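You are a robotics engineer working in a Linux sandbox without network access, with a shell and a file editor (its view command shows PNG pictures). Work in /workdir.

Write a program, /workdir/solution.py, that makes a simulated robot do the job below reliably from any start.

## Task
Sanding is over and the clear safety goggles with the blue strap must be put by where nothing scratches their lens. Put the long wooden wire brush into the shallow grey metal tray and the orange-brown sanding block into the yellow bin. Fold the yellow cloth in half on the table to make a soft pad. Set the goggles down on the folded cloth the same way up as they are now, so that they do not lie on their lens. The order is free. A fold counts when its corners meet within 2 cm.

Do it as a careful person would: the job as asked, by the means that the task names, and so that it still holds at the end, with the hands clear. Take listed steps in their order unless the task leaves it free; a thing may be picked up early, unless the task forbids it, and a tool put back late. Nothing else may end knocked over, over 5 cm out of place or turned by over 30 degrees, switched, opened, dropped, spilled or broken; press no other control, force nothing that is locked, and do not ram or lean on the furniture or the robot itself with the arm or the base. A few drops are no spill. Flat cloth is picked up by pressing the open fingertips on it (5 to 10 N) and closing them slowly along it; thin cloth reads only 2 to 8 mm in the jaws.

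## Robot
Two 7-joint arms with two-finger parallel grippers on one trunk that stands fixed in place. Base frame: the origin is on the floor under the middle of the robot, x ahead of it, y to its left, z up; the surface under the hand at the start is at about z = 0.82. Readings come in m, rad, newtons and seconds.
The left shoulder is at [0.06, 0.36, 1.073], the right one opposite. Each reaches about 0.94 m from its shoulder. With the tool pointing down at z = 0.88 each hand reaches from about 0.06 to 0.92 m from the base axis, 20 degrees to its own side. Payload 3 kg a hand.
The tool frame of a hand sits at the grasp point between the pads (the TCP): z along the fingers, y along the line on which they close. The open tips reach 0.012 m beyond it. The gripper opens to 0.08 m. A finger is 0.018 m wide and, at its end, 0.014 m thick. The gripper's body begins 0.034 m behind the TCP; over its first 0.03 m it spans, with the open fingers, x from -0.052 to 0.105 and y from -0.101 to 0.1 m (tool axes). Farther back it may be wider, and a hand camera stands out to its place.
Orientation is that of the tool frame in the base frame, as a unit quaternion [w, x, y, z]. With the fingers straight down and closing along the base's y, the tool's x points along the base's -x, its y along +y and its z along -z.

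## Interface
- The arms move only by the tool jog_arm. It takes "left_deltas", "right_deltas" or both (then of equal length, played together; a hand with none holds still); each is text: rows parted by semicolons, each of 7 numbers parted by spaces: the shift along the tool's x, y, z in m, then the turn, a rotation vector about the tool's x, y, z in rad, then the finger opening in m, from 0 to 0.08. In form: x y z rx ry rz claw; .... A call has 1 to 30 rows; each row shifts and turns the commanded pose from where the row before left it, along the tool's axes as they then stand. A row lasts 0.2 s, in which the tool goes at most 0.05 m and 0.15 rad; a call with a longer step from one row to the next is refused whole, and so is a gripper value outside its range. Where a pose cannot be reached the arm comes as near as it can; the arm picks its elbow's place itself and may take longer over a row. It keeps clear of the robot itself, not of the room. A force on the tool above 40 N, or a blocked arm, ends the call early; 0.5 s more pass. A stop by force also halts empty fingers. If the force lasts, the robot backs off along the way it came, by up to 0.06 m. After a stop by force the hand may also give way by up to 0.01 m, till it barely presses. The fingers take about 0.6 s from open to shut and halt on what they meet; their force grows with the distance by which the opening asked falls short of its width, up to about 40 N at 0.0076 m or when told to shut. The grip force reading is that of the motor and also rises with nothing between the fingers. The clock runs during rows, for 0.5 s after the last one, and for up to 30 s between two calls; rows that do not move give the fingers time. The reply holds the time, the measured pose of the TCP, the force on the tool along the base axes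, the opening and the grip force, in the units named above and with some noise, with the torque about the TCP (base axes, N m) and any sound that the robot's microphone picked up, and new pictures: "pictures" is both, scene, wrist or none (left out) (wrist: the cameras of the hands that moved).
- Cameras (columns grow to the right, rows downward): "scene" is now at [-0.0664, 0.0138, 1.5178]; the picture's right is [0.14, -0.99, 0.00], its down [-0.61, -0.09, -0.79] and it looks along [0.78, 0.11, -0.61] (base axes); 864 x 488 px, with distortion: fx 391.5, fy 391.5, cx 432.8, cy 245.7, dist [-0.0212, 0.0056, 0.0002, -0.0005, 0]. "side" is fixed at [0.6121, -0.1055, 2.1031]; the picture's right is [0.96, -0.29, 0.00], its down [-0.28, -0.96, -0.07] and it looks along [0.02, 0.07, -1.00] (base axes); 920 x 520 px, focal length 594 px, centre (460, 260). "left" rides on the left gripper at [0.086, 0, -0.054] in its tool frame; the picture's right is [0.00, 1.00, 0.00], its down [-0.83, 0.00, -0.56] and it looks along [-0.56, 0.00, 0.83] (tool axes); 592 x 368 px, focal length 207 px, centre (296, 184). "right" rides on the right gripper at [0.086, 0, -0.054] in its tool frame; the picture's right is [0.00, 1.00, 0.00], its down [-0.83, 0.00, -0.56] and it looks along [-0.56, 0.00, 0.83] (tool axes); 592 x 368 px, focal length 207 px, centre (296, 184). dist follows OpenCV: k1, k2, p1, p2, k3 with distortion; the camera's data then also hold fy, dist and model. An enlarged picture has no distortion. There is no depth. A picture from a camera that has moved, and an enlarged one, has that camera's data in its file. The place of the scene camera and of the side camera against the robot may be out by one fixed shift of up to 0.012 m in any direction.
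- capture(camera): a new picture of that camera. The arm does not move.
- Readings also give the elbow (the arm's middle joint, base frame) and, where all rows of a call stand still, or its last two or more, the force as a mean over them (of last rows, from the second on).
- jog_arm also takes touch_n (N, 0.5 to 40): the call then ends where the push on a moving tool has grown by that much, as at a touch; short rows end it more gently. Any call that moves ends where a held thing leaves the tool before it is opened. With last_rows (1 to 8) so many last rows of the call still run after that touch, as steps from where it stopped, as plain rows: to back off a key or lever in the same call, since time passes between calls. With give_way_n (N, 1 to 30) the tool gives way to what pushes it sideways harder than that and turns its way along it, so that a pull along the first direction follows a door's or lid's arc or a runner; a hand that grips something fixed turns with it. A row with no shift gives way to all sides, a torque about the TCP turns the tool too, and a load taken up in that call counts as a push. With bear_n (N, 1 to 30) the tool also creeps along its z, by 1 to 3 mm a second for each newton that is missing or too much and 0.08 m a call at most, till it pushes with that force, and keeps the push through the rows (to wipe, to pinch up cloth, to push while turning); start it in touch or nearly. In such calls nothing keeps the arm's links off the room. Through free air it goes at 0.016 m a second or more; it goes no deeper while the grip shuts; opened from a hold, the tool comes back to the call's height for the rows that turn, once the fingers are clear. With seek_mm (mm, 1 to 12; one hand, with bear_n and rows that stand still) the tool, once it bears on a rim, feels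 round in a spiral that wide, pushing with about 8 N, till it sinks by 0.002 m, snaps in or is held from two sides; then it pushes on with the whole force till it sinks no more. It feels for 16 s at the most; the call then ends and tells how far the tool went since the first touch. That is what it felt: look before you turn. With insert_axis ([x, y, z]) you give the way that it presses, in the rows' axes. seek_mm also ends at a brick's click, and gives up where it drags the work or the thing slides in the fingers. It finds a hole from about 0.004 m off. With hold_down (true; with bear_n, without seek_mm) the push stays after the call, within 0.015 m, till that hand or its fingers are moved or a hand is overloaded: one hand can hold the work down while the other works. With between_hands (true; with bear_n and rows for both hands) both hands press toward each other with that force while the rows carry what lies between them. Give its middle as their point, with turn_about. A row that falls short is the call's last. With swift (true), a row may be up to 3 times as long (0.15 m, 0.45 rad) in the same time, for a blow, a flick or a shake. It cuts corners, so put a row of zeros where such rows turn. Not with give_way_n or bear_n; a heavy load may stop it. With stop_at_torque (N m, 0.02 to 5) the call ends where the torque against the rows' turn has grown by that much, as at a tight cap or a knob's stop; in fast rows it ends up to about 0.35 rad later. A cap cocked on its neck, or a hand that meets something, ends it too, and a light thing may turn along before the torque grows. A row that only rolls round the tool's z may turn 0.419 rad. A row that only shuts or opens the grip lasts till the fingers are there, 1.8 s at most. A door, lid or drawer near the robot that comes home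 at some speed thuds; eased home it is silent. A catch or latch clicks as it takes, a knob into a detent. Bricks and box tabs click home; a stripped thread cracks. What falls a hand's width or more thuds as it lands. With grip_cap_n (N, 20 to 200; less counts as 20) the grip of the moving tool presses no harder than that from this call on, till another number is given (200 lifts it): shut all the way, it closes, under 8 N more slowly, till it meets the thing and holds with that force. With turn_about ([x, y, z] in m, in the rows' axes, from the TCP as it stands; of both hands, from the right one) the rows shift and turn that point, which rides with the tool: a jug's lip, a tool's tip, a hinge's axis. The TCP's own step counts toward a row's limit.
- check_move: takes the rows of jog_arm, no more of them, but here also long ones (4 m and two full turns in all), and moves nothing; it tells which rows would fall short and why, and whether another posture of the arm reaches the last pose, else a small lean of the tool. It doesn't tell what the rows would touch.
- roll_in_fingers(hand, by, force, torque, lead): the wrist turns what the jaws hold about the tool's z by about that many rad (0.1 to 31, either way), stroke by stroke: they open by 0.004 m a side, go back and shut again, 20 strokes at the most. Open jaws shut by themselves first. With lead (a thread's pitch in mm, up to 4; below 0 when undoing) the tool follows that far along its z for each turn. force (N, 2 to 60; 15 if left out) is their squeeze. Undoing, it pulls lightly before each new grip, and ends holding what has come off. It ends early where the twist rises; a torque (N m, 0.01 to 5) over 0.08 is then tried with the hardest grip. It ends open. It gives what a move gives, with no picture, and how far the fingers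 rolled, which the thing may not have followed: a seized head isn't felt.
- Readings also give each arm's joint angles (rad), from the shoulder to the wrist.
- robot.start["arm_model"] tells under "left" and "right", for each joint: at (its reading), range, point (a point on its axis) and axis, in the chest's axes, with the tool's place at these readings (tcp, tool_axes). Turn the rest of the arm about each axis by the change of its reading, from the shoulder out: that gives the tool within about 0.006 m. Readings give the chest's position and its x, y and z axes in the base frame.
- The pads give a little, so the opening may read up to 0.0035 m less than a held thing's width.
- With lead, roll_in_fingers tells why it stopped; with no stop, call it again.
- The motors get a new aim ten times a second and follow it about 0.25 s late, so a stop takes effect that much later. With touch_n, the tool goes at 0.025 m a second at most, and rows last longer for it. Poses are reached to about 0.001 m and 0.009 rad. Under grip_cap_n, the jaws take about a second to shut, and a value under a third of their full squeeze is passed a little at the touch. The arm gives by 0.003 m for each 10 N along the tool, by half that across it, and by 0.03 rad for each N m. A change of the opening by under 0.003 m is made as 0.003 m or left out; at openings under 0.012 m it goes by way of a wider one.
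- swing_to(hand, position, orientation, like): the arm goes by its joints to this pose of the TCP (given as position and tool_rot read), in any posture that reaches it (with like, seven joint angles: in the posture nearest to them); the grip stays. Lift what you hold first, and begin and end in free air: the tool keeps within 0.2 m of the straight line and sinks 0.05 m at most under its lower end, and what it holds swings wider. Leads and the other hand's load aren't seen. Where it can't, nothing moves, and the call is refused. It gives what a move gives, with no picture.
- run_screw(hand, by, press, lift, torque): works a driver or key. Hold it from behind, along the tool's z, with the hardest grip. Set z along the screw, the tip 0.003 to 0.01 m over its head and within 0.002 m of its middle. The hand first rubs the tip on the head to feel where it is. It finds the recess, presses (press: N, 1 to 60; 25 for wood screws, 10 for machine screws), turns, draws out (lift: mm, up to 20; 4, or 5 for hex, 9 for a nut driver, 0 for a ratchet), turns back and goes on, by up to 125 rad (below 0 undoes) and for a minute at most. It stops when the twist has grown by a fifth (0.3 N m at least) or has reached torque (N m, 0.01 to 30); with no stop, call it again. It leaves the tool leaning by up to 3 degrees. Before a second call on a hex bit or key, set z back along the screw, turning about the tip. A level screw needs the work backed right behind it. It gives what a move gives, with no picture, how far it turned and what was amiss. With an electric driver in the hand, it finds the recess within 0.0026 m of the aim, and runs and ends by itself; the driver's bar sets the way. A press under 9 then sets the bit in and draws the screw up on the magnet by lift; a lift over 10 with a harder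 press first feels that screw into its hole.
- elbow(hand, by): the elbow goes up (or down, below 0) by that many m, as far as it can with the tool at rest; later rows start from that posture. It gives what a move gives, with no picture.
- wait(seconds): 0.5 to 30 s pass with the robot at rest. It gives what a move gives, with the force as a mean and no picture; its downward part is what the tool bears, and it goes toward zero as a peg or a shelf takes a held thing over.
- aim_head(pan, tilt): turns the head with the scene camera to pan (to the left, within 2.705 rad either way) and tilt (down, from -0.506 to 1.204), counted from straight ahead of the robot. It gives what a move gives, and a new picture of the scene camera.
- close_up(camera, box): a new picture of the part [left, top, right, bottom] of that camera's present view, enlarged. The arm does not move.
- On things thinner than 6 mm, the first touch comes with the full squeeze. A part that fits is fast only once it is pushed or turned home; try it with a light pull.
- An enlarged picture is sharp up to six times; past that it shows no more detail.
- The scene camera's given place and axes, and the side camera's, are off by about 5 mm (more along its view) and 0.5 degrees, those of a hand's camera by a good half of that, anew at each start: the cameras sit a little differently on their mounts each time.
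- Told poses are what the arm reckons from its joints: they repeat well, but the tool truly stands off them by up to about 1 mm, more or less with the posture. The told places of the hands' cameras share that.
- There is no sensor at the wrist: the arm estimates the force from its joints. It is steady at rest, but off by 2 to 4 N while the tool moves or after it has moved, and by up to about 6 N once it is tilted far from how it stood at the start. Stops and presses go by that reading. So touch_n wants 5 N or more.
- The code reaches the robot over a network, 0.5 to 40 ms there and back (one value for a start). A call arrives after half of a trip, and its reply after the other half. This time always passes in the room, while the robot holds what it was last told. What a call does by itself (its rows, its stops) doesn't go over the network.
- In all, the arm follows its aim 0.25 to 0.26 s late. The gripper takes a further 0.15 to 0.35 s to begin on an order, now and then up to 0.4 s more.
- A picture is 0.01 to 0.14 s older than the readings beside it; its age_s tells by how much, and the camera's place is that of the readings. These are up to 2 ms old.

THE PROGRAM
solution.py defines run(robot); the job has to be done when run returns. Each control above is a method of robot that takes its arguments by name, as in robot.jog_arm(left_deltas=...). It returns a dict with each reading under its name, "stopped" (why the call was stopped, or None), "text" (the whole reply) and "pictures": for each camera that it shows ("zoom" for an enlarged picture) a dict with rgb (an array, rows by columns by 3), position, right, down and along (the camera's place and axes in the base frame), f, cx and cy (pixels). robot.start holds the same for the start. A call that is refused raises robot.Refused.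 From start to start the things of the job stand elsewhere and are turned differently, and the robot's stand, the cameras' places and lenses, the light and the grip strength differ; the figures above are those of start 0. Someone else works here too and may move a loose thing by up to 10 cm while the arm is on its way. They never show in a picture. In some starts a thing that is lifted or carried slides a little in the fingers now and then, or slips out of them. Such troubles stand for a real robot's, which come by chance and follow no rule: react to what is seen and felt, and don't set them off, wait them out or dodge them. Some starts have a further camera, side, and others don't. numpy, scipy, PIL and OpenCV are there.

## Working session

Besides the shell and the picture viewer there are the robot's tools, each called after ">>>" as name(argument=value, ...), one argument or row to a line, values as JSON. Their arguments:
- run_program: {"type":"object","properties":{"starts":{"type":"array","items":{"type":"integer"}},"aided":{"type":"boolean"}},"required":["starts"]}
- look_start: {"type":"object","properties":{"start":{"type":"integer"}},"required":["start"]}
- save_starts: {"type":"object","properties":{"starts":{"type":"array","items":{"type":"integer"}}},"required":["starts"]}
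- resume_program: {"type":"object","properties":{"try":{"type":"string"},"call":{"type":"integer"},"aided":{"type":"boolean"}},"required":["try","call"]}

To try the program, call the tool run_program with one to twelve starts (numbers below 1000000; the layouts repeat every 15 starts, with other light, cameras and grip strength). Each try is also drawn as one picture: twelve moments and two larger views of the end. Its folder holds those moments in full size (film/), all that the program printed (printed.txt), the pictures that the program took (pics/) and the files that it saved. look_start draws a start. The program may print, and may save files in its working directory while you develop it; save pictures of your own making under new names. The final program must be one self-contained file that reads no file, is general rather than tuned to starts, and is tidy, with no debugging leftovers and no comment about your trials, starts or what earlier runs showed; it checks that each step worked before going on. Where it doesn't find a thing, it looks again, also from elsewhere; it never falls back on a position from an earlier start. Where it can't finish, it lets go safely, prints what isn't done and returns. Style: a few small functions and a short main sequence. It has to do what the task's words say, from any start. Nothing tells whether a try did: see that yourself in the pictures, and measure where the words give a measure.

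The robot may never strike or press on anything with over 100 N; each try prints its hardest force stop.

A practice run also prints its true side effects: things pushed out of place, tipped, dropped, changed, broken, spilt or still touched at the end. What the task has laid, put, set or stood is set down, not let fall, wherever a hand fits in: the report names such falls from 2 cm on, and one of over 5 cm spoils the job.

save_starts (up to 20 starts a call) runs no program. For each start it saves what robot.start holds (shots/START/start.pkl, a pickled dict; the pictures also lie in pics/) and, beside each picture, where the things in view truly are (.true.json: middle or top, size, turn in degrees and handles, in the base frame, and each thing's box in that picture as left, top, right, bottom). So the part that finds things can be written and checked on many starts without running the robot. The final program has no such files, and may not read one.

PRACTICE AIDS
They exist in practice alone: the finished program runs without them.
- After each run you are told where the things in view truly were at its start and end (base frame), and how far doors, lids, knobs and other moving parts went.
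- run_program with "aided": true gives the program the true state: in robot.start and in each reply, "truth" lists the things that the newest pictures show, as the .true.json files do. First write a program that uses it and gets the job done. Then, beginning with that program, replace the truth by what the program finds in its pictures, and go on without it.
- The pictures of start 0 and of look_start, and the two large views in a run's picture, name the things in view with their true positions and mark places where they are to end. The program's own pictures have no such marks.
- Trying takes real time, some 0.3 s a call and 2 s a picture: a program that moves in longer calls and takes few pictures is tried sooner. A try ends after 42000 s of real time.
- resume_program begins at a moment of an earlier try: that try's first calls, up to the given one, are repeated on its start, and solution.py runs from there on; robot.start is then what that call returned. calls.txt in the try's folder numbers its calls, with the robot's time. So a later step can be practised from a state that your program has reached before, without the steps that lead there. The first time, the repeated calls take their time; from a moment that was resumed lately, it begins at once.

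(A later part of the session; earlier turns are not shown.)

```bash
cd /workdir && sed -n 322,730p solution.py
```

```text
    return np.hypot(along, np.sqrt(np.sum(flange ** 2, -1) - along ** 2) - 0.088)


def route(hand, start, goal, reach=0.68):
    """The poses on the way to a goal. Far moves and wide turns are made within this reach, off the back wall."""
    def drawn_in(pose):
        out = pose[:2] - shoulder(hand)[:2]
        return np.r_[shoulder(hand)[:2] + out * min(1, reach / np.linalg.norm(out)), pose[2:]]

    middle = [start, goal] if close(start, goal, 0.15, 0.5) else [drawn_in(start), drawn_in(goal)]
    return np.array([unwound(hand, pose) for pose in (start, *middle, goal)])


def spaced(ways, step):
    """The ways, cut alike into rows that are no longer than step."""
    legs = np.abs([np.diff(way, axis=0) for way in ways])
    counts = np.ceil(np.maximum(np.linalg.norm(legs[..., :3], axis=-1) / step, legs[..., 3:].sum(-1) / 0.14).max(0))
    return [np.vstack([way[:1]] + [np.linspace(a, b, int(count) + 1)[1:] for a, b, count in zip(way, way[1:], counts)])
            for way in ways]


def as_text(rows):
    return "; ".join(" ".join(f"{value:.5f}" for value in row) for row in rows)


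class Arms:
    """Both arms' latest readings, and their moves."""

    def __init__(self, robot):
        self.robot, self.state = robot, robot.start
        self.claw = dict.fromkeys(HANDS, OPEN)

    def pose(self, hand):
        w, x, y, z = self.state[hand + "_tool_rot"]
        turn = Rotation.from_quat([x, y, z, w]) * Rotation.from_matrix(DOWN)
        return unwound(hand, np.r_[self.state[hand + "_position"], turn.as_euler("ZXY")])

    def width(self, hand):
        return self.state[hand + "_grip_width"]

    def jog(self, rows, **options):
        """Plays each hand's rows. Gives the reason if they were stopped."""
        for first in range(0, len(next(iter(rows.values()))), 30):
            texts = {hand + "_deltas": as_text(rows[hand][first:first + 30]) for hand in rows}
            try:
                self.state = self.robot.jog_arm(**texts, **options)
            except self.robot.Refused as refusal:
                raise Trouble(refusal)
            if "left the tool" in str(self.state["stopped"]):
                raise Trouble("it slipped out of the jaws")
            if self.state["stopped"]:
                return self.state["stopped"]

    def move(self, paths, step=0.04, **options):
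        """Takes each hand through its poses in straight lines. Gives the reason if that was stopped."""
        ways = [np.array([self.pose(hand)] + [unwound(hand, pose) for pose in path]) for hand, path in paths.items()]
        rows = {}
        for hand, way in zip(paths, spaced(ways, step)):
            poses = np.r_[way, way[-1:]]
            axes = Rotation.from_matrix(axes_of(poses))
            back = axes[:-1].inv()
            shifts, turns = back.apply(np.diff(poses[:, :3], axis=0)), (back * axes[1:]).as_rotvec()
            rows[hand] = np.c_[shifts, turns, [self.claw[hand]] * len(shifts)]
        return self.jog(rows, **options)

    def go(self, paths, step=0.04):
        """A move through free air, which has to arrive."""
        for _ in range(2):
            stopped = self.move(paths, step)
            if stopped:
                raise Trouble(stopped)
            if all(close(self.pose(hand), path[-1], 0.005, 0.06) for hand, path in paths.items()):
                return
            paths = {hand: path[-1:] for hand, path in paths.items()}
        raise Trouble("an arm did not get to its pose")

    def travel(self, goals):
        """Goes to poses above the bench, straight up first."""
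        paths = {}
        for hand, goal in goals.items():
            start, goal = self.pose(hand), np.array(goal, float)
            if not close(start, goal, 0.005, 0.03):
                start[2] = max(start[2], min(goal[2], TABLE + 0.16))
                paths[hand] = route(hand, start, goal)
        if paths:
            self.go(paths)

    def relax(self):
        """Swings an arm back to its first posture, at the same pose, if its elbow has wandered off."""
        for hand in HANDS:
            if abs(self.state[hand + "_joint angles"][2]) > 0.7:
                with contextlib.suppress(self.robot.Refused):
                    self.state = self.robot.swing_to(hand=hand, position=self.state[hand + "_position"],
                                                     orientation=self.state[hand + "_tool_rot"],
                                                     like=self.robot.start[hand + "_joint angles"])

    def lower(self, hand, pose):
        """Goes down to a pose, slowly at the end, or until a touch is felt twice. Gives how far above it that was."""
        self.move({hand: [pose + HOVER * 0.15]}, 0.005, touch_n=8)
        for touch in (5, 8):
            if self.pose(hand)[2] > pose[2] + 0.006:
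                self.move({hand: [pose]}, 0.002, touch_n=touch)
        return self.pose(hand)[2] - pose[2]

    def grip(self, openings, **options):
        self.claw.update(openings)
        self.jog({hand: [[0] * 6 + [opening]] * 2 for hand, opening in openings.items()}, **options)


# ---------------------------------------------------------------- choosing grips and spots

MAP_CORNER, MAP_SIZE, MAP_CELL = np.array([0.2, -1.0]), (550, 900), 0.002
CLEARANCES, CLEARANCE_COSTS = (0.014, 0.008, 0.004), np.array([[0], [1], [3]])  # room left round the hand

# Where a thing is gripped (across, height), the top of the gripped faces, how far along it the grip may lie,
# the jaws' opening, the widths that it may read, the squeeze, and how far the hand may pitch and roll.
Handle = namedtuple("Handle", "across height top along opening widths squeeze pitches rolls")
HANDLES = {
    "brush": Handle(0, 0.025, 0.038, np.linspace(-0.08, 0.08, 7), OPEN, (0.01, 0.043), 200,
                    (-15, 0, 12, 24, 36, 48), (8, 16, 24)),
    "block": Handle(0, 0.023, 0.031, np.linspace(-0.036, 0.036, 7), OPEN, (0.028, 0.073), 200,
                    (-12, 0, 10, 20, 30, 40, 50), (5, 10, 15, 20)),
    "goggles": Handle(-0.057, 0.066, 0.076, (0,), 0.07, (0.015, 0.055), 20, (0, 15, 30), (8,)),
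}
EDGE_HANDLE = HANDLES["block"]._replace(height=0.054, top=0.066, opening=0.058, widths=(0.028, 0.045))
FINGERTIPS = Handle(0, 0.05, 0.052, (-0.015, 0), 0.012, (0, 0), 200, (-35, -25, 25, 35, 45, 55), ())

# Where a thing goes: into or onto what, that one's inner half size and floor height, the thing's feet,
# how far over the edge they may seem to be, and the spots there to choose from.
Goal = namedtuple("Goal", "name half_size floor feet slack spots")
GOALS = {
    "brush": Goal("tray", (0.127, 0.082), 0.004, slab(0.115, 0.014, 0, 0), 0.003,
                  combos((0,), (-0.03, 0, 0.03), np.radians((-24, -12, 0, 12, 24, 156, 168, 180, 192, 204)))),
    "block": Goal("bin", (0.072, 0.107), 0.004, slab(0.056, 0.034, 0, 0), 0.03,
                  np.r_[combos((-0.005, 0, 0.005), np.arange(-0.06, 0.01, 0.012), (0, np.pi)),
                        combos((0,), (-0.03, 0.03), (np.pi / 2, -np.pi / 2))]),
    "goggles": Goal("pad", (0.0625, 0.13), 0.004, np.array([(-0.04, -0.045, 0), (0.04, -0.045, 0), (0, 0.075, 0)]),
                    0.003, combos((0,), (0,), (0, np.pi))),
}

Grip = namedtuple("Grip", "hand handle flip along pitch")
Plan = namedtuple("Plan", "cost grip pose spot")


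def map_cells(points):
    cells = np.clip(((points[..., :2] - MAP_CORNER) / MAP_CELL + 0.5).astype(int), 0, np.array(MAP_SIZE) - 1)
    return cells[..., 1], cells[..., 0]


def height_map(parts):
    heights = np.zeros(MAP_SIZE[::-1], np.float32)
    for part in sorted(parts, key=lambda part: part[:, 2].max()):
        fill(heights, (part[:, :2] - MAP_CORNER) / MAP_CELL, part[:, 2].max())
    return heights


def margin(name, place, goal_place):
    """How far inside its goal's edges a thing's feet are."""
    feet = turned(placed(GOALS[name].feet, place) - [*goal_place[:2], 0], -goal_place[2])
    return np.min(GOALS[name].half_size - np.abs(feet[:, :2]))


def goal_spots(name, goal_place):
    """Rows of (x, y, yaw, floor height, cost)."""
    goal = GOALS[name]
    places = [np.r_[placed([*spot[:2], 0], goal_place)[:2], goal_place[2] + spot[2]] for spot in goal.spots]
    margins = np.array([margin(name, place, goal_place) for place in places])
    return np.c_[places, [goal.floor] * len(places), np.maximum(0.018 - margins, 0) / 0.005][margins > 0.007]


def hand_poses(grip, spots):
    """The hand's poses, at each roll, for a thing at these spots, with what each costs by itself."""
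    handle = grip.handle
    rolls = np.radians(np.r_[0, handle.rolls, np.negative(handle.rolls)])
    spots, roll = np.repeat(spots, len(rolls), 0), np.tile(rolls, len(spots))
    x, y, yaw, floor, cost = spots.T
    poses = np.c_[x + grip.along * np.cos(yaw) - handle.across * np.sin(yaw),
                  y + grip.along * np.sin(yaw) + handle.across * np.cos(yaw),
                  TABLE + floor + handle.height, yaw + grip.flip, roll, np.full(len(x), grip.pitch)]
    reach = np.maximum(stretch(grip.hand, poses), stretch(grip.hand, poses + HOVER))
    wound = abs(twist(grip.hand, poses))
    cost = cost + (roll / 0.22) ** 2 + np.maximum(reach - 0.69, 0) / 0.015 + np.maximum(wound - 2, 0)
    usable = (reach < 0.714) & (wound < 2.55)
    return poses[usable], cost[usable], spots[usable]


def rises(poses, points, maps):
    """How far each pose has to be raised to clear each of the height maps."""
    points = poses[:, None, :3] + points @ axes_of(poses).transpose(0, 2, 1)
    cells = map_cells(points)
    return np.maximum([(heights[cells] - points[..., 2]).max(1, initial=0) for heights in maps], 0)


def best_pose(grip, spots, maps, points, failed, taking):
    """The cheapest way for this grip to take a thing from a spot, or to set it down at one of several."""
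    handle = grip.handle
    poses, cost, spots = hand_poses(grip, spots)
    if not len(poses):
        return Plan(np.inf, grip, None, None)
    for pose in failed:
        cost = cost + 4 * (np.abs(wrapped(poses - pose)[:, [0, 1, 3, 4, 5]] * [15, 15, 1, 1, 1]).max(1) < 0.15)
    rise = rises(poses, points, maps)
    higher_tip = handle.height - 0.012 + handle.widths[1] / 2 * np.abs(np.sin(poses[:, 4]))
    most_rise = handle.top - 0.003 - higher_tip if taking else 0.042
    cost = np.where(rise <= most_rise, cost + CLEARANCE_COSTS + rise / 0.004, np.inf)
    level, best = np.unravel_index(np.argmin(cost), cost.shape)
    return Plan(cost[level, best], grip, poses[best] + [0, 0, rise[level, best], 0, 0, 0], spots[best])


def grips_of(handle):
    return [Grip(hand, handle, flip, along, np.radians(pitch))
            for hand, flip, along, pitch in itertools.product(HANDS, (0, np.pi), handle.along, handle.pitches)]


def awkwardness(grip):
    return (grip.along / 0.06) ** 2 + (grip.pitch / 0.6) ** 2



# ---------------------------------------------------------------- the bench

WATCH = {"left": (0.44, 0.56, 1.2, -0.6, 0, 0), "right": (0.44, -0.62, 1.2, 0.6, 0, 0)}
SURVEY = ({"left": (0.44, 0.24, 1.22, 0, 0, -0.17), "right": (0.46, -0.27, 1.22, 0, 0, -0.17)},
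          {"left": (0.7, 0.27, 1.15, 0, 0, 0), "right": (0.72, -0.28, 1.15, 0, 0, 0)},
          {"left": (0.42, 0.08, 1.12, 0.6, 0, 0), "right": (0.58, -0.55, 1.15, 0.9, 0, 0)})
MAP_X = MAP_CORNER[0] + MAP_CELL * np.arange(MAP_SIZE[0])


def coloured_cells(views):
    """The map's cells that look yellow or blue."""
    return np.any([view.from_above(view.likeness(colour), MAP_CORNER, MAP_SIZE, TABLE, MAP_CELL) > 0.5
                   for view in views for colour in ("yellow", "deep yellow", "blue")], 0)


def far_edge_of(views):
    """The bench's far edge, which shows against the yellow cabinet behind it."""
    cells = cv2.morphologyEx(np.uint8(coloured_cells(views)), cv2.MORPH_CLOSE, np.ones((7, 7)))
    rows = cells[cells[:, MAP_X > 1.12].mean(1) > 0.6]
    if len(rows) < 20:
        return None
    return np.percentile([MAP_X[(row == 0) & (MAP_X < 1.12)].max() for row in rows], 30)


class Bench:
    """What is known of the things on the bench, and the looks that keep it up to date."""

    def __init__(self, robot):
        self.robot, self.arms = robot, Arms(robot)
        self.grey = {hand: grey_of(robot.start["pictures"][hand]) for hand in HANDS}
        self.places, self.shapes = {}, dict(SHAPES)
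        self.held, self.unsettled, self.failed = {}, set(), []
        self.far_edge, self.fixtures, self.fold_gap = None, None, None

    def view(self, hand):
        hiding = []
        for each in HANDS:
            pose = self.arms.pose(each)
            parts = [BODY] + fingers(self.arms.width(each)) + (self.held[each].parts if each in self.held else [])
            parts += [] if each == hand else [WRIST] + FITTINGS
            hiding += [pose[:3] + part @ axes_of(pose).T for part in parts]
        return View(self.robot.capture(camera=hand)["pictures"][hand], self.grey[hand], hiding)

    def loose(self):
        return [name for name in self.places if name not in [load.name for load in self.held.values()]]

    def parts(self, name):
        return [placed(part, self.places[name]) for part in self.shapes[name].solid]

    def sight(self, name, views, near=None):
        """The best fit in these views, near a place or else anywhere on the bench."""
        areas = [(np.array([self.far_edge - 0.3, view.eye[1], 0]), 0.34) if near is None else (near, 0.12)
                 for view in views]
        fits = []
        for shapes in ([SHAPES[name]], TOPPLED.get(name, [])):
            if all(fit.quality < 0.6 for fit in fits):
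                fits += [locate(view, shape, *area, self.far_edge)
                         for shape in shapes for view, area in zip(views, areas)]
        return max(fits, key=lambda fit: fit.quality)

    def find(self, name, views, anywhere=False):
        """Finds a thing near its last place, or anywhere. Tells whether it was seen."""
        if not anywhere and name not in self.places:
            return False
        fit = self.sight(name, views, self.sight(name, views).place if anywhere else self.places[name])
        if fit.quality > fit.shape.least_fit:
            self.places[name], self.shapes[name] = fit.place, fit.shape
        return fit.quality > fit.shape.least_fit

    def follow(self, name, views):
        """Like find, for poorer views: the place only changes if the thing has clearly been moved."""
        fit = self.sight(name, views, self.places[name])
        moved = np.linalg.norm(fit.place[:2] - self.places[name][:2]) > 0.025
        seen = fit.quality > fit.shape.least_fit + 0.15 * moved
        if seen and moved:
            self.places[name], self.shapes[name] = fit.place, fit.shape
        return seen

    def look(self, hand, names):
        """Looks for things with this hand's camera, and for those that it misses with the other one."""
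        views = [self.view(hand)]
        for name in self.loose():
            if name not in names and np.linalg.norm(self.places[name][:2] - self.arms.pose(hand)[:2]) < 0.25:
                self.follow(name, views)
        missed = [name for name in names if not self.find(name, views)]
        views = missed and [self.view(OTHER[hand])]
        return all([self.follow(name, views) for name in missed])

    def survey(self, names, from_nearer=False):
        """Looks over the whole bench, from other places too while one of these things stays unseen."""
        self.arms.travel(SURVEY[0])
        self.arms.relax()
        for stations in SURVEY[1:] + SURVEY[:1] if from_nearer else SURVEY:
            self.arms.travel(stations)
            views = [self.view(hand) for hand in HANDS]
            self.far_edge = self.far_edge or far_edge_of(views)
            if self.far_edge:
                for name in set(self.loose()) - set(names):
                    self.follow(name, views)
                known = len(self.places)
                names = [name for name in names
                         if not (self.find(name, views) or self.find(name, views, anywhere=True))]
                if len(self.places) > known:
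                    self.map_fixtures(views)
                if not names:
                    return
        raise Trouble("cannot see the " + " or the ".join(names or ["bench"]))

    def map_fixtures(self, views):
        """Maps the other coloured things, the bench's front lip and the wall behind it."""
        known = sum(view.outline([np.vstack(SHAPES[name].solid)], place, MAP_CORNER, MAP_SIZE, TABLE, MAP_CELL, 0.02)
                    for view in views for name, place in self.places.items())
        others = cv2.morphologyEx(np.uint8(coloured_cells(views) & (known == 0)), cv2.MORPH_OPEN, np.ones((9, 9)))
        self.fixtures = np.float32(TABLE + 0.042 * others * (MAP_X < self.far_edge - 0.02))
        self.fixtures[:, MAP_X < self.far_edge - 0.597] = TABLE + 0.066
        self.fixtures[:, MAP_X > self.far_edge + 0.072] = 2

    def maps(self, rooms, name=None):
        """Heights that the hand has to stay above: one map for each room left round all but the named thing."""
        things = {other: self.parts(other) for other in self.loose() if other not in ("cloth", "pad")}
        own = grown(height_map(things.pop(name)), 2) + 0.002 if name in things else 0
        others = np.maximum(height_map(sum(things.values(), [])), self.fixtures)
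        widened = (grown(others + (others > TABLE + 0.01) * np.float32(room / 2), round(room / MAP_CELL))
                   for room in rooms)
        return [np.maximum(own, np.maximum(heights, TABLE + 0.003)) for heights in widened]

    def free_spots(self, name, towards):
        """Bare places on the bench to put a thing by, cheapest where it is near and well in reach of a shoulder."""
        taken = np.float32(self.fixtures > TABLE + 0.01)
        for other in set(self.places) - {name}:
            fill(taken, (np.vstack(self.parts(other))[:, :2] - MAP_CORNER) / MAP_CELL)
        room = cv2.distanceTransform(np.uint8(taken == 0), cv2.DIST_L2, 5) * MAP_CELL
        sideways = [place[1] for place in self.places.values()]
        spots = combos(np.arange(self.far_edge - 0.55, self.far_edge - 0.05, 0.02),
                       np.arange(min(sideways), max(sideways), 0.02), np.radians(np.arange(0, 360, 30)))
        rim = box_points(self.shapes[name]) @ [1, 1j, 0]
        rims = (spots[:, 0] + 1j * spots[:, 1])[:, None] + np.exp(1j * spots[:, 2:]) * np.unique(rim)
        free = room[map_cells(np.dstack([rims.real, rims.imag]))].min(1)
        reach, way = (np.linalg.norm(spots[:, :2] - point[:2], axis=1) for point in (towards, self.places[name]))
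        cost = np.maximum(reach - 0.74, 0) / 0.025 + np.maximum(0.035 - free, 0) / 0.01 + way / 0.1
        spots = np.c_[spots, np.zeros(len(spots)), cost][(free > 0.012) & (rims.real.max(1) < self.far_edge - 0.01)]
        return spots[np.argsort(spots[:, 4])[:80]]


# ---------------------------------------------------------------- taking and putting

Load = namedtuple("Load", "name grip height parts points")


def planner(bench, name, handle):
    """Gives a function that finds a grip's best pose at some spots, on the bench as it now is."""
    maps, points = bench.maps(CLEARANCES, name), hand_points(handle.opening)
    return lambda grip, spots, taking=False: best_pose(grip, spots, maps, points, bench.failed, taking)


def ways_to_take(bench, name, grips):
    """The plans for those of the grips that can be had, best first. Mere fingertips lean out toward the thing."""
    best, (x, y, yaw), plans = planner(bench, name, grips[0].handle), bench.places[name], []
    for grip in grips:
        out = (x, y) - shoulder(grip.hand)[:2]
        heading = np.arctan2(out[1], out[0]) if grip.handle is FINGERTIPS else yaw
        plan = best(grip, np.array([[x, y, heading, 0, 0]]), taking=True)
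        plans.append(plan._replace(cost=plan.cost + awkwardness(grip)))
    return sorted((plan for plan in plans if np.isfinite(plan.cost)), key=lambda plan: plan.cost)


def plan_dragging(bench, name):
    plans = ways_to_take(bench, name, grips_of(FINGERTIPS))
    if not plans or margin(name, bench.places[name], bench.places[GOALS[name].name]) > -0.07:
        raise Trouble(f"no hand reaches the {name}")
    return plans[0]


def plan_taking(bench, name):
    """The best grip for the whole way, or else for putting the thing by towards the plan's spot, to grip it anew."""
    handle = EDGE_HANDLE if bench.shapes[name].solid is BLOCK_ON_EDGE else HANDLES[name]
    best, grips = planner(bench, name, handle), grips_of(handle)
    takes, there = ways_to_take(bench, name, grips), goal_spots(name, bench.places[GOALS[name].name])
    if not takes:
        return plan_dragging(bench, name)

    def cheapest(plans, spots):
        return min((plan._replace(cost=plan.cost + best(plan.grip, spots).cost) for plan in plans),
                   key=lambda plan: plan.cost)

    direct = cheapest(takes, there)
    if direct.cost > 7:
        last = min((best(grip, there) for grip in grips), key=lambda plan: plan.cost + awkwardness(plan.grip))
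        if not np.isfinite(last.cost):
            raise Trouble(f"no pose reaches the {GOALS[name].name}")
```

>>> run_program(
  starts=[200,201,202],
)

```text
start 200: the program ran to its end; ended at 206 s after 89 calls; force stops 0; side effects: none; picture: runs/021_start200/film.png
truly, at the start (base frame, m): wire brush middle [0.814, 0.205, 0.839], turned 26.0 degrees; silver plug tray top [0.57, -0.25, 0.824], turned 90.0 degrees; sanding block middle [0.775, 0.046, 0.837], turned -51.0 degrees; parts bin middle [0.766, -0.483, 0.87], turned -84.0 degrees; polishing cloth middle [0.549, 0.082, 0.821], its own corners [[0.682, -0.055, 0.821], [0.686, 0.206, 0.821], [0.423, 0.213, 0.821], [0.419, -0.048, 0.821]], 100% lying open; body repair table top top [0.66, -0.15, 0.82], turned 90.0 degrees; safety goggles middle [0.455, 0.379, 0.857], turned 147.0 degrees; felt pad middle [0.85, 0.48, 0.84], turned -180.0 degrees; plug tray middle [0.57, -0.25, 0.837], turned 90.0 degrees
truly, at the end (base frame, m): wire brush middle [0.573, -0.249, 0.843], turned -66.0 degrees; silver plug tray top [0.57, -0.25, 0.824], turned 90.0 degrees; sanding block middle [0.749, -0.485, 0.846], turned 97.0 degrees; parts bin middle [0.766, -0.483, 0.87], turned -84.0 degrees; polishing cloth middle [0.601, 0.079, 0.822], its own corners [[0.537, -0.053, 0.821], [0.543, 0.208, 0.821], [0.544, 0.207, 0.823], [0.542, -0.051, 0.823]], 57% lying open; body repair table top top [0.66, -0.15, 0.82], turned 90.0 degrees; safety goggles middle [0.604, 0.081, 0.859], turned -1.0 degrees; plug tray middle [0.57, -0.25, 0.837], turned 90.0 degrees
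All done.

start 201: the program ran to its end; ended at 314 s after 136 calls; force stops 0; side effects: none; picture: runs/021_start201/film.png
truly, at the start (base frame, m): wire brush middle [0.933, 0.144, 0.839], turned -174.0 degrees; silver plug tray top [0.596, -0.3, 0.824], turned 90.0 degrees; sanding block middle [0.813, 0.016, 0.837], turned -146.0 degrees; parts bin middle [0.827, -0.309, 0.87], turned 41.0 degrees; polishing cloth middle [0.599, 0.032, 0.821], its own corners [[0.732, -0.105, 0.821], [0.736, 0.156, 0.821], [0.473, 0.163, 0.821], [0.469, -0.098, 0.821]], 100% lying open; body repair table top top [0.71, -0.2, 0.82], turned 90.0 degrees; safety goggles middle [0.51, 0.365, 0.857], turned 17.0 degrees; plug tray middle [0.596, -0.3, 0.837], turned 90.0 degrees
truly, at the end (base frame, m): wire brush middle [0.598, -0.302, 0.838], turned 66.0 degrees; silver plug tray top [0.596, -0.3, 0.824], turned 90.0 degrees; sanding block middle [0.835, -0.331, 0.847], turned -138.0 degrees; parts bin middle [0.827, -0.309, 0.87], turned 41.0 degrees; polishing cloth middle [0.652, 0.031, 0.822], its own corners [[0.591, -0.104, 0.821], [0.592, 0.157, 0.821], [0.592, 0.159, 0.823], [0.594, -0.099, 0.823]], 57% lying open; body repair table top top [0.71, -0.2, 0.82], turned 90.0 degrees; safety goggles middle [0.651, 0.027, 0.859], turned 1.0 degrees; plug tray middle [0.596, -0.3, 0.837], turned 90.0 degrees
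truly, parts that move: diagnostic station print button slides from 0 (shut) to 5 (open) mm: -0 at the start, -0 to -0 on the way, -0 at the end
brush: the hand met something on its way down to the brush
brush: it slipped out of the jaws
brush: it slipped out of the jaws
goggles: it slipped out of the jaws
All done.

start 202: the program ran to its end; ended at 177 s after 78 calls; force stops 0; side effects: none; picture: runs/021_start202/film.png
truly, at the start (base frame, m): wire brush middle [0.741, 0.141, 0.839], turned -73.0 degrees; silver plug tray top [0.45, -0.246, 0.824], turned 90.0 degrees; sanding block middle [0.618, -0.112, 0.837], turned 77.0 degrees; parts bin middle [0.829, -0.351, 0.87], turned 69.0 degrees; polishing cloth middle [0.499, 0.132, 0.821], its own corners [[0.632, -0.005, 0.821], [0.636, 0.256, 0.821], [0.373, 0.263, 0.821], [0.369, 0.002, 0.821]], 100% lying open; body repair table top top [0.61, -0.1, 0.82], turned 90.0 degrees; safety goggles middle [0.503, 0.469, 0.857], turned -156.0 degrees; plug tray middle [0.45, -0.246, 0.837], turned 90.0 degrees
truly, at the end (base frame, m): wire brush middle [0.443, -0.253, 0.843], turned -114.0 degrees; silver plug tray top [0.45, -0.246, 0.824], turned 90.0 degrees; sanding block middle [0.848, -0.359, 0.847], turned 67.0 degrees; parts bin middle [0.829, -0.351, 0.87], turned 69.0 degrees; polishing cloth middle [0.549, 0.129, 0.822], its own corners [[0.485, -0.003, 0.821], [0.492, 0.258, 0.821], [0.492, 0.257, 0.823], [0.489, -0.001, 0.823]], 56% lying open; body repair table top top [0.61, -0.1, 0.82], turned 90.0 degrees; safety goggles middle [0.548, 0.129, 0.86], turned -3.0 degrees; plug tray middle [0.45, -0.246, 0.837], turned 90.0 degrees
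All done.
```

View /workdir/runs/021_start200/film.png

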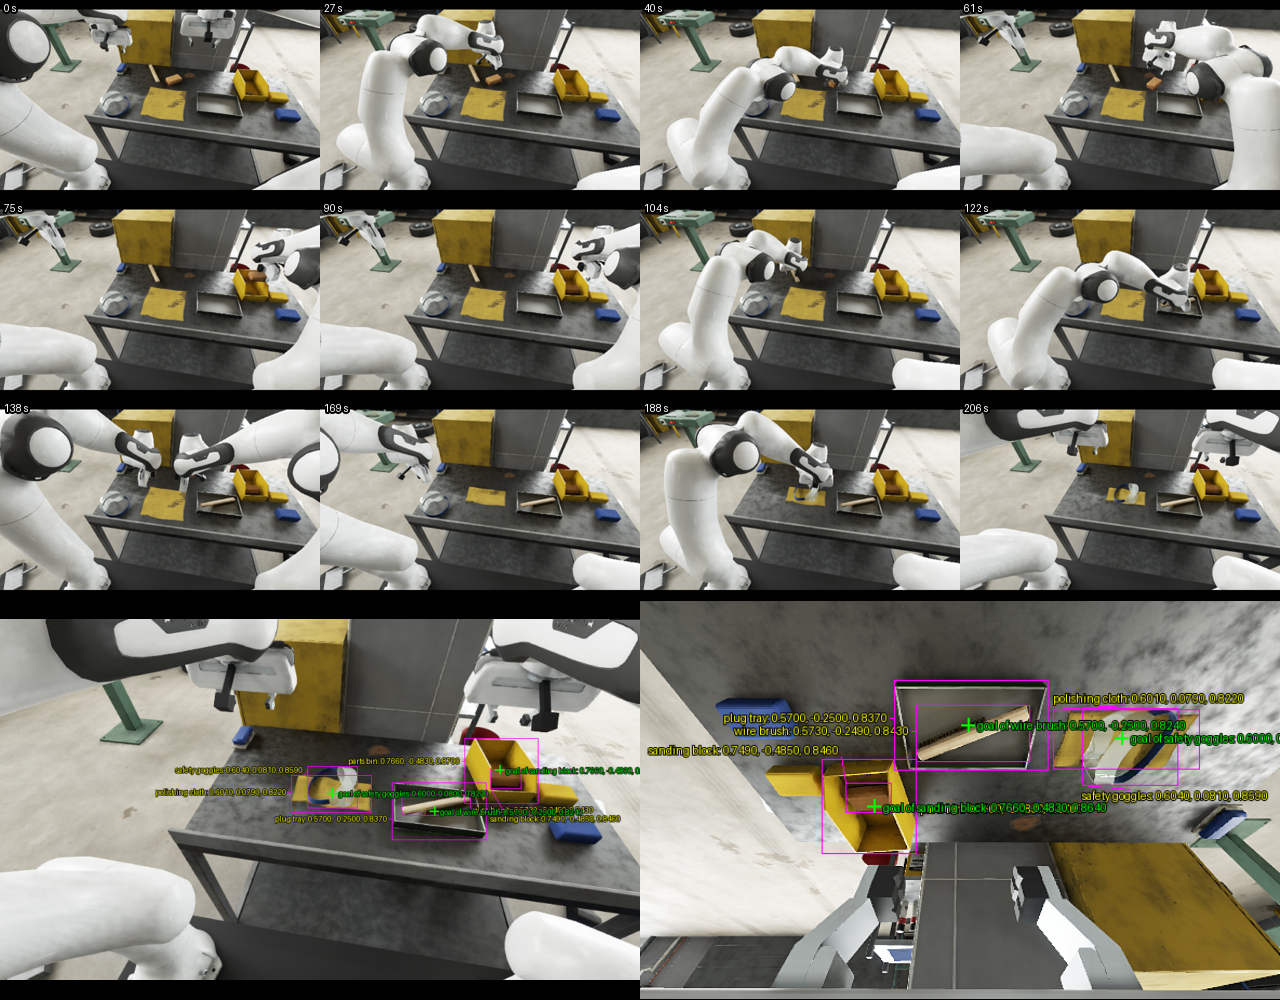

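View /workdir/runs/021_start201/film.png

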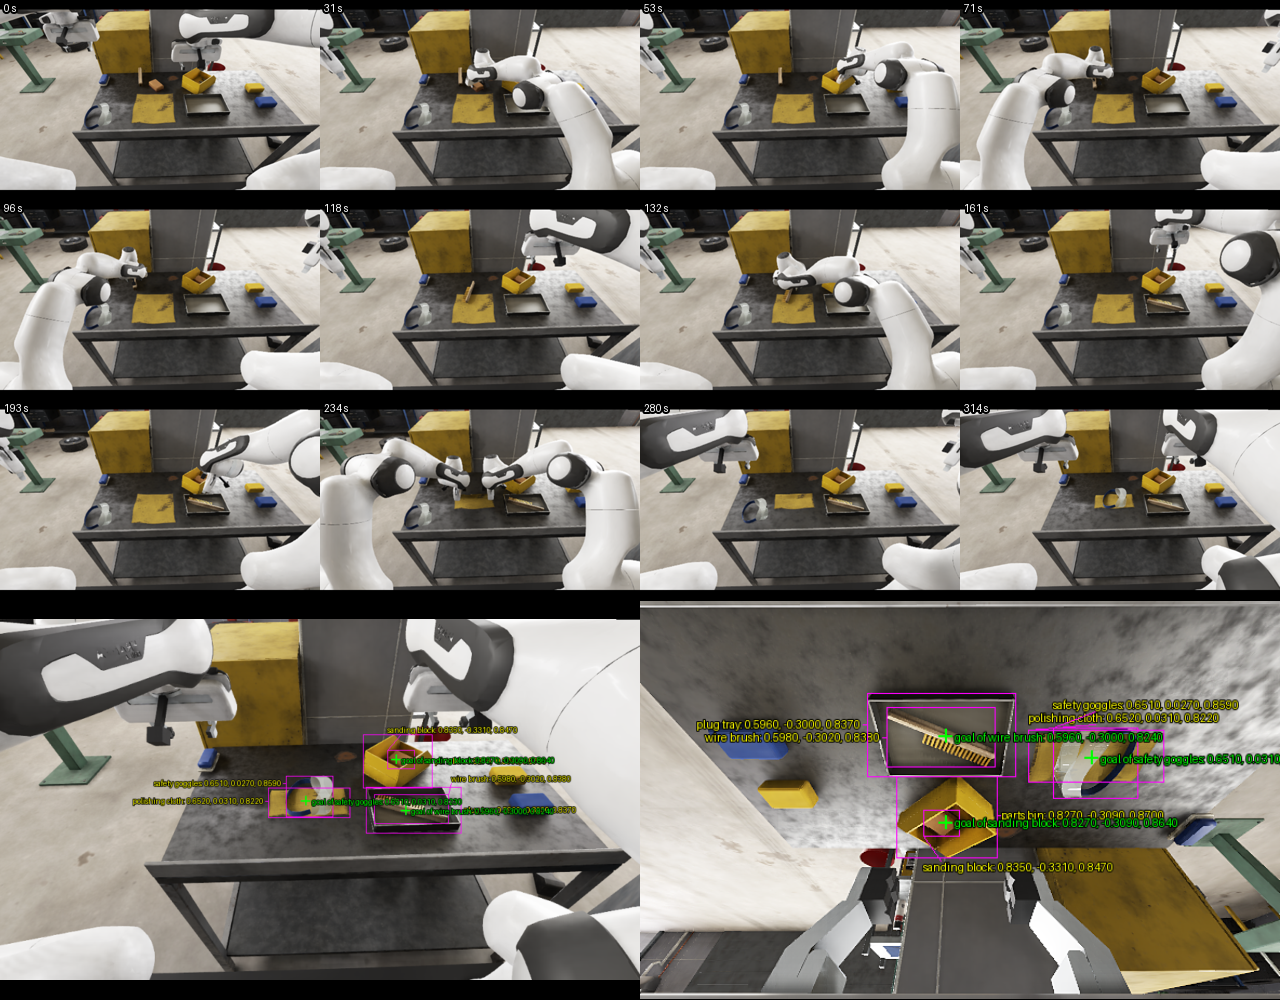

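```bash
cd /workdir && ls runs | tail -8 && ls runs/021_start201 runs/021_start201/film && cat runs/021_start201/printed.txt && diff solution.py dev/main.py && echo same
```

```text
020_start107
020_start114
020_start115
020_start119
020_start122
021_start200
021_start201
021_start202
runs/021_start201:
calls.txt
film
film.png
pics
printed.txt
solution.py

runs/021_start201/film:
00_0s.png
01_31s.png
02_53s.png
03_71s.png
04_96s.png
05_118s.png
06_132s.png
07_161s.png
08_193s.png
09_234s.png
10_280s.png
11_314s.png
brush: the hand met something on its way down to the brush
brush: it slipped out of the jaws
brush: it slipped out of the jaws
goggles: it slipped out of the jaws
All done.
same
```

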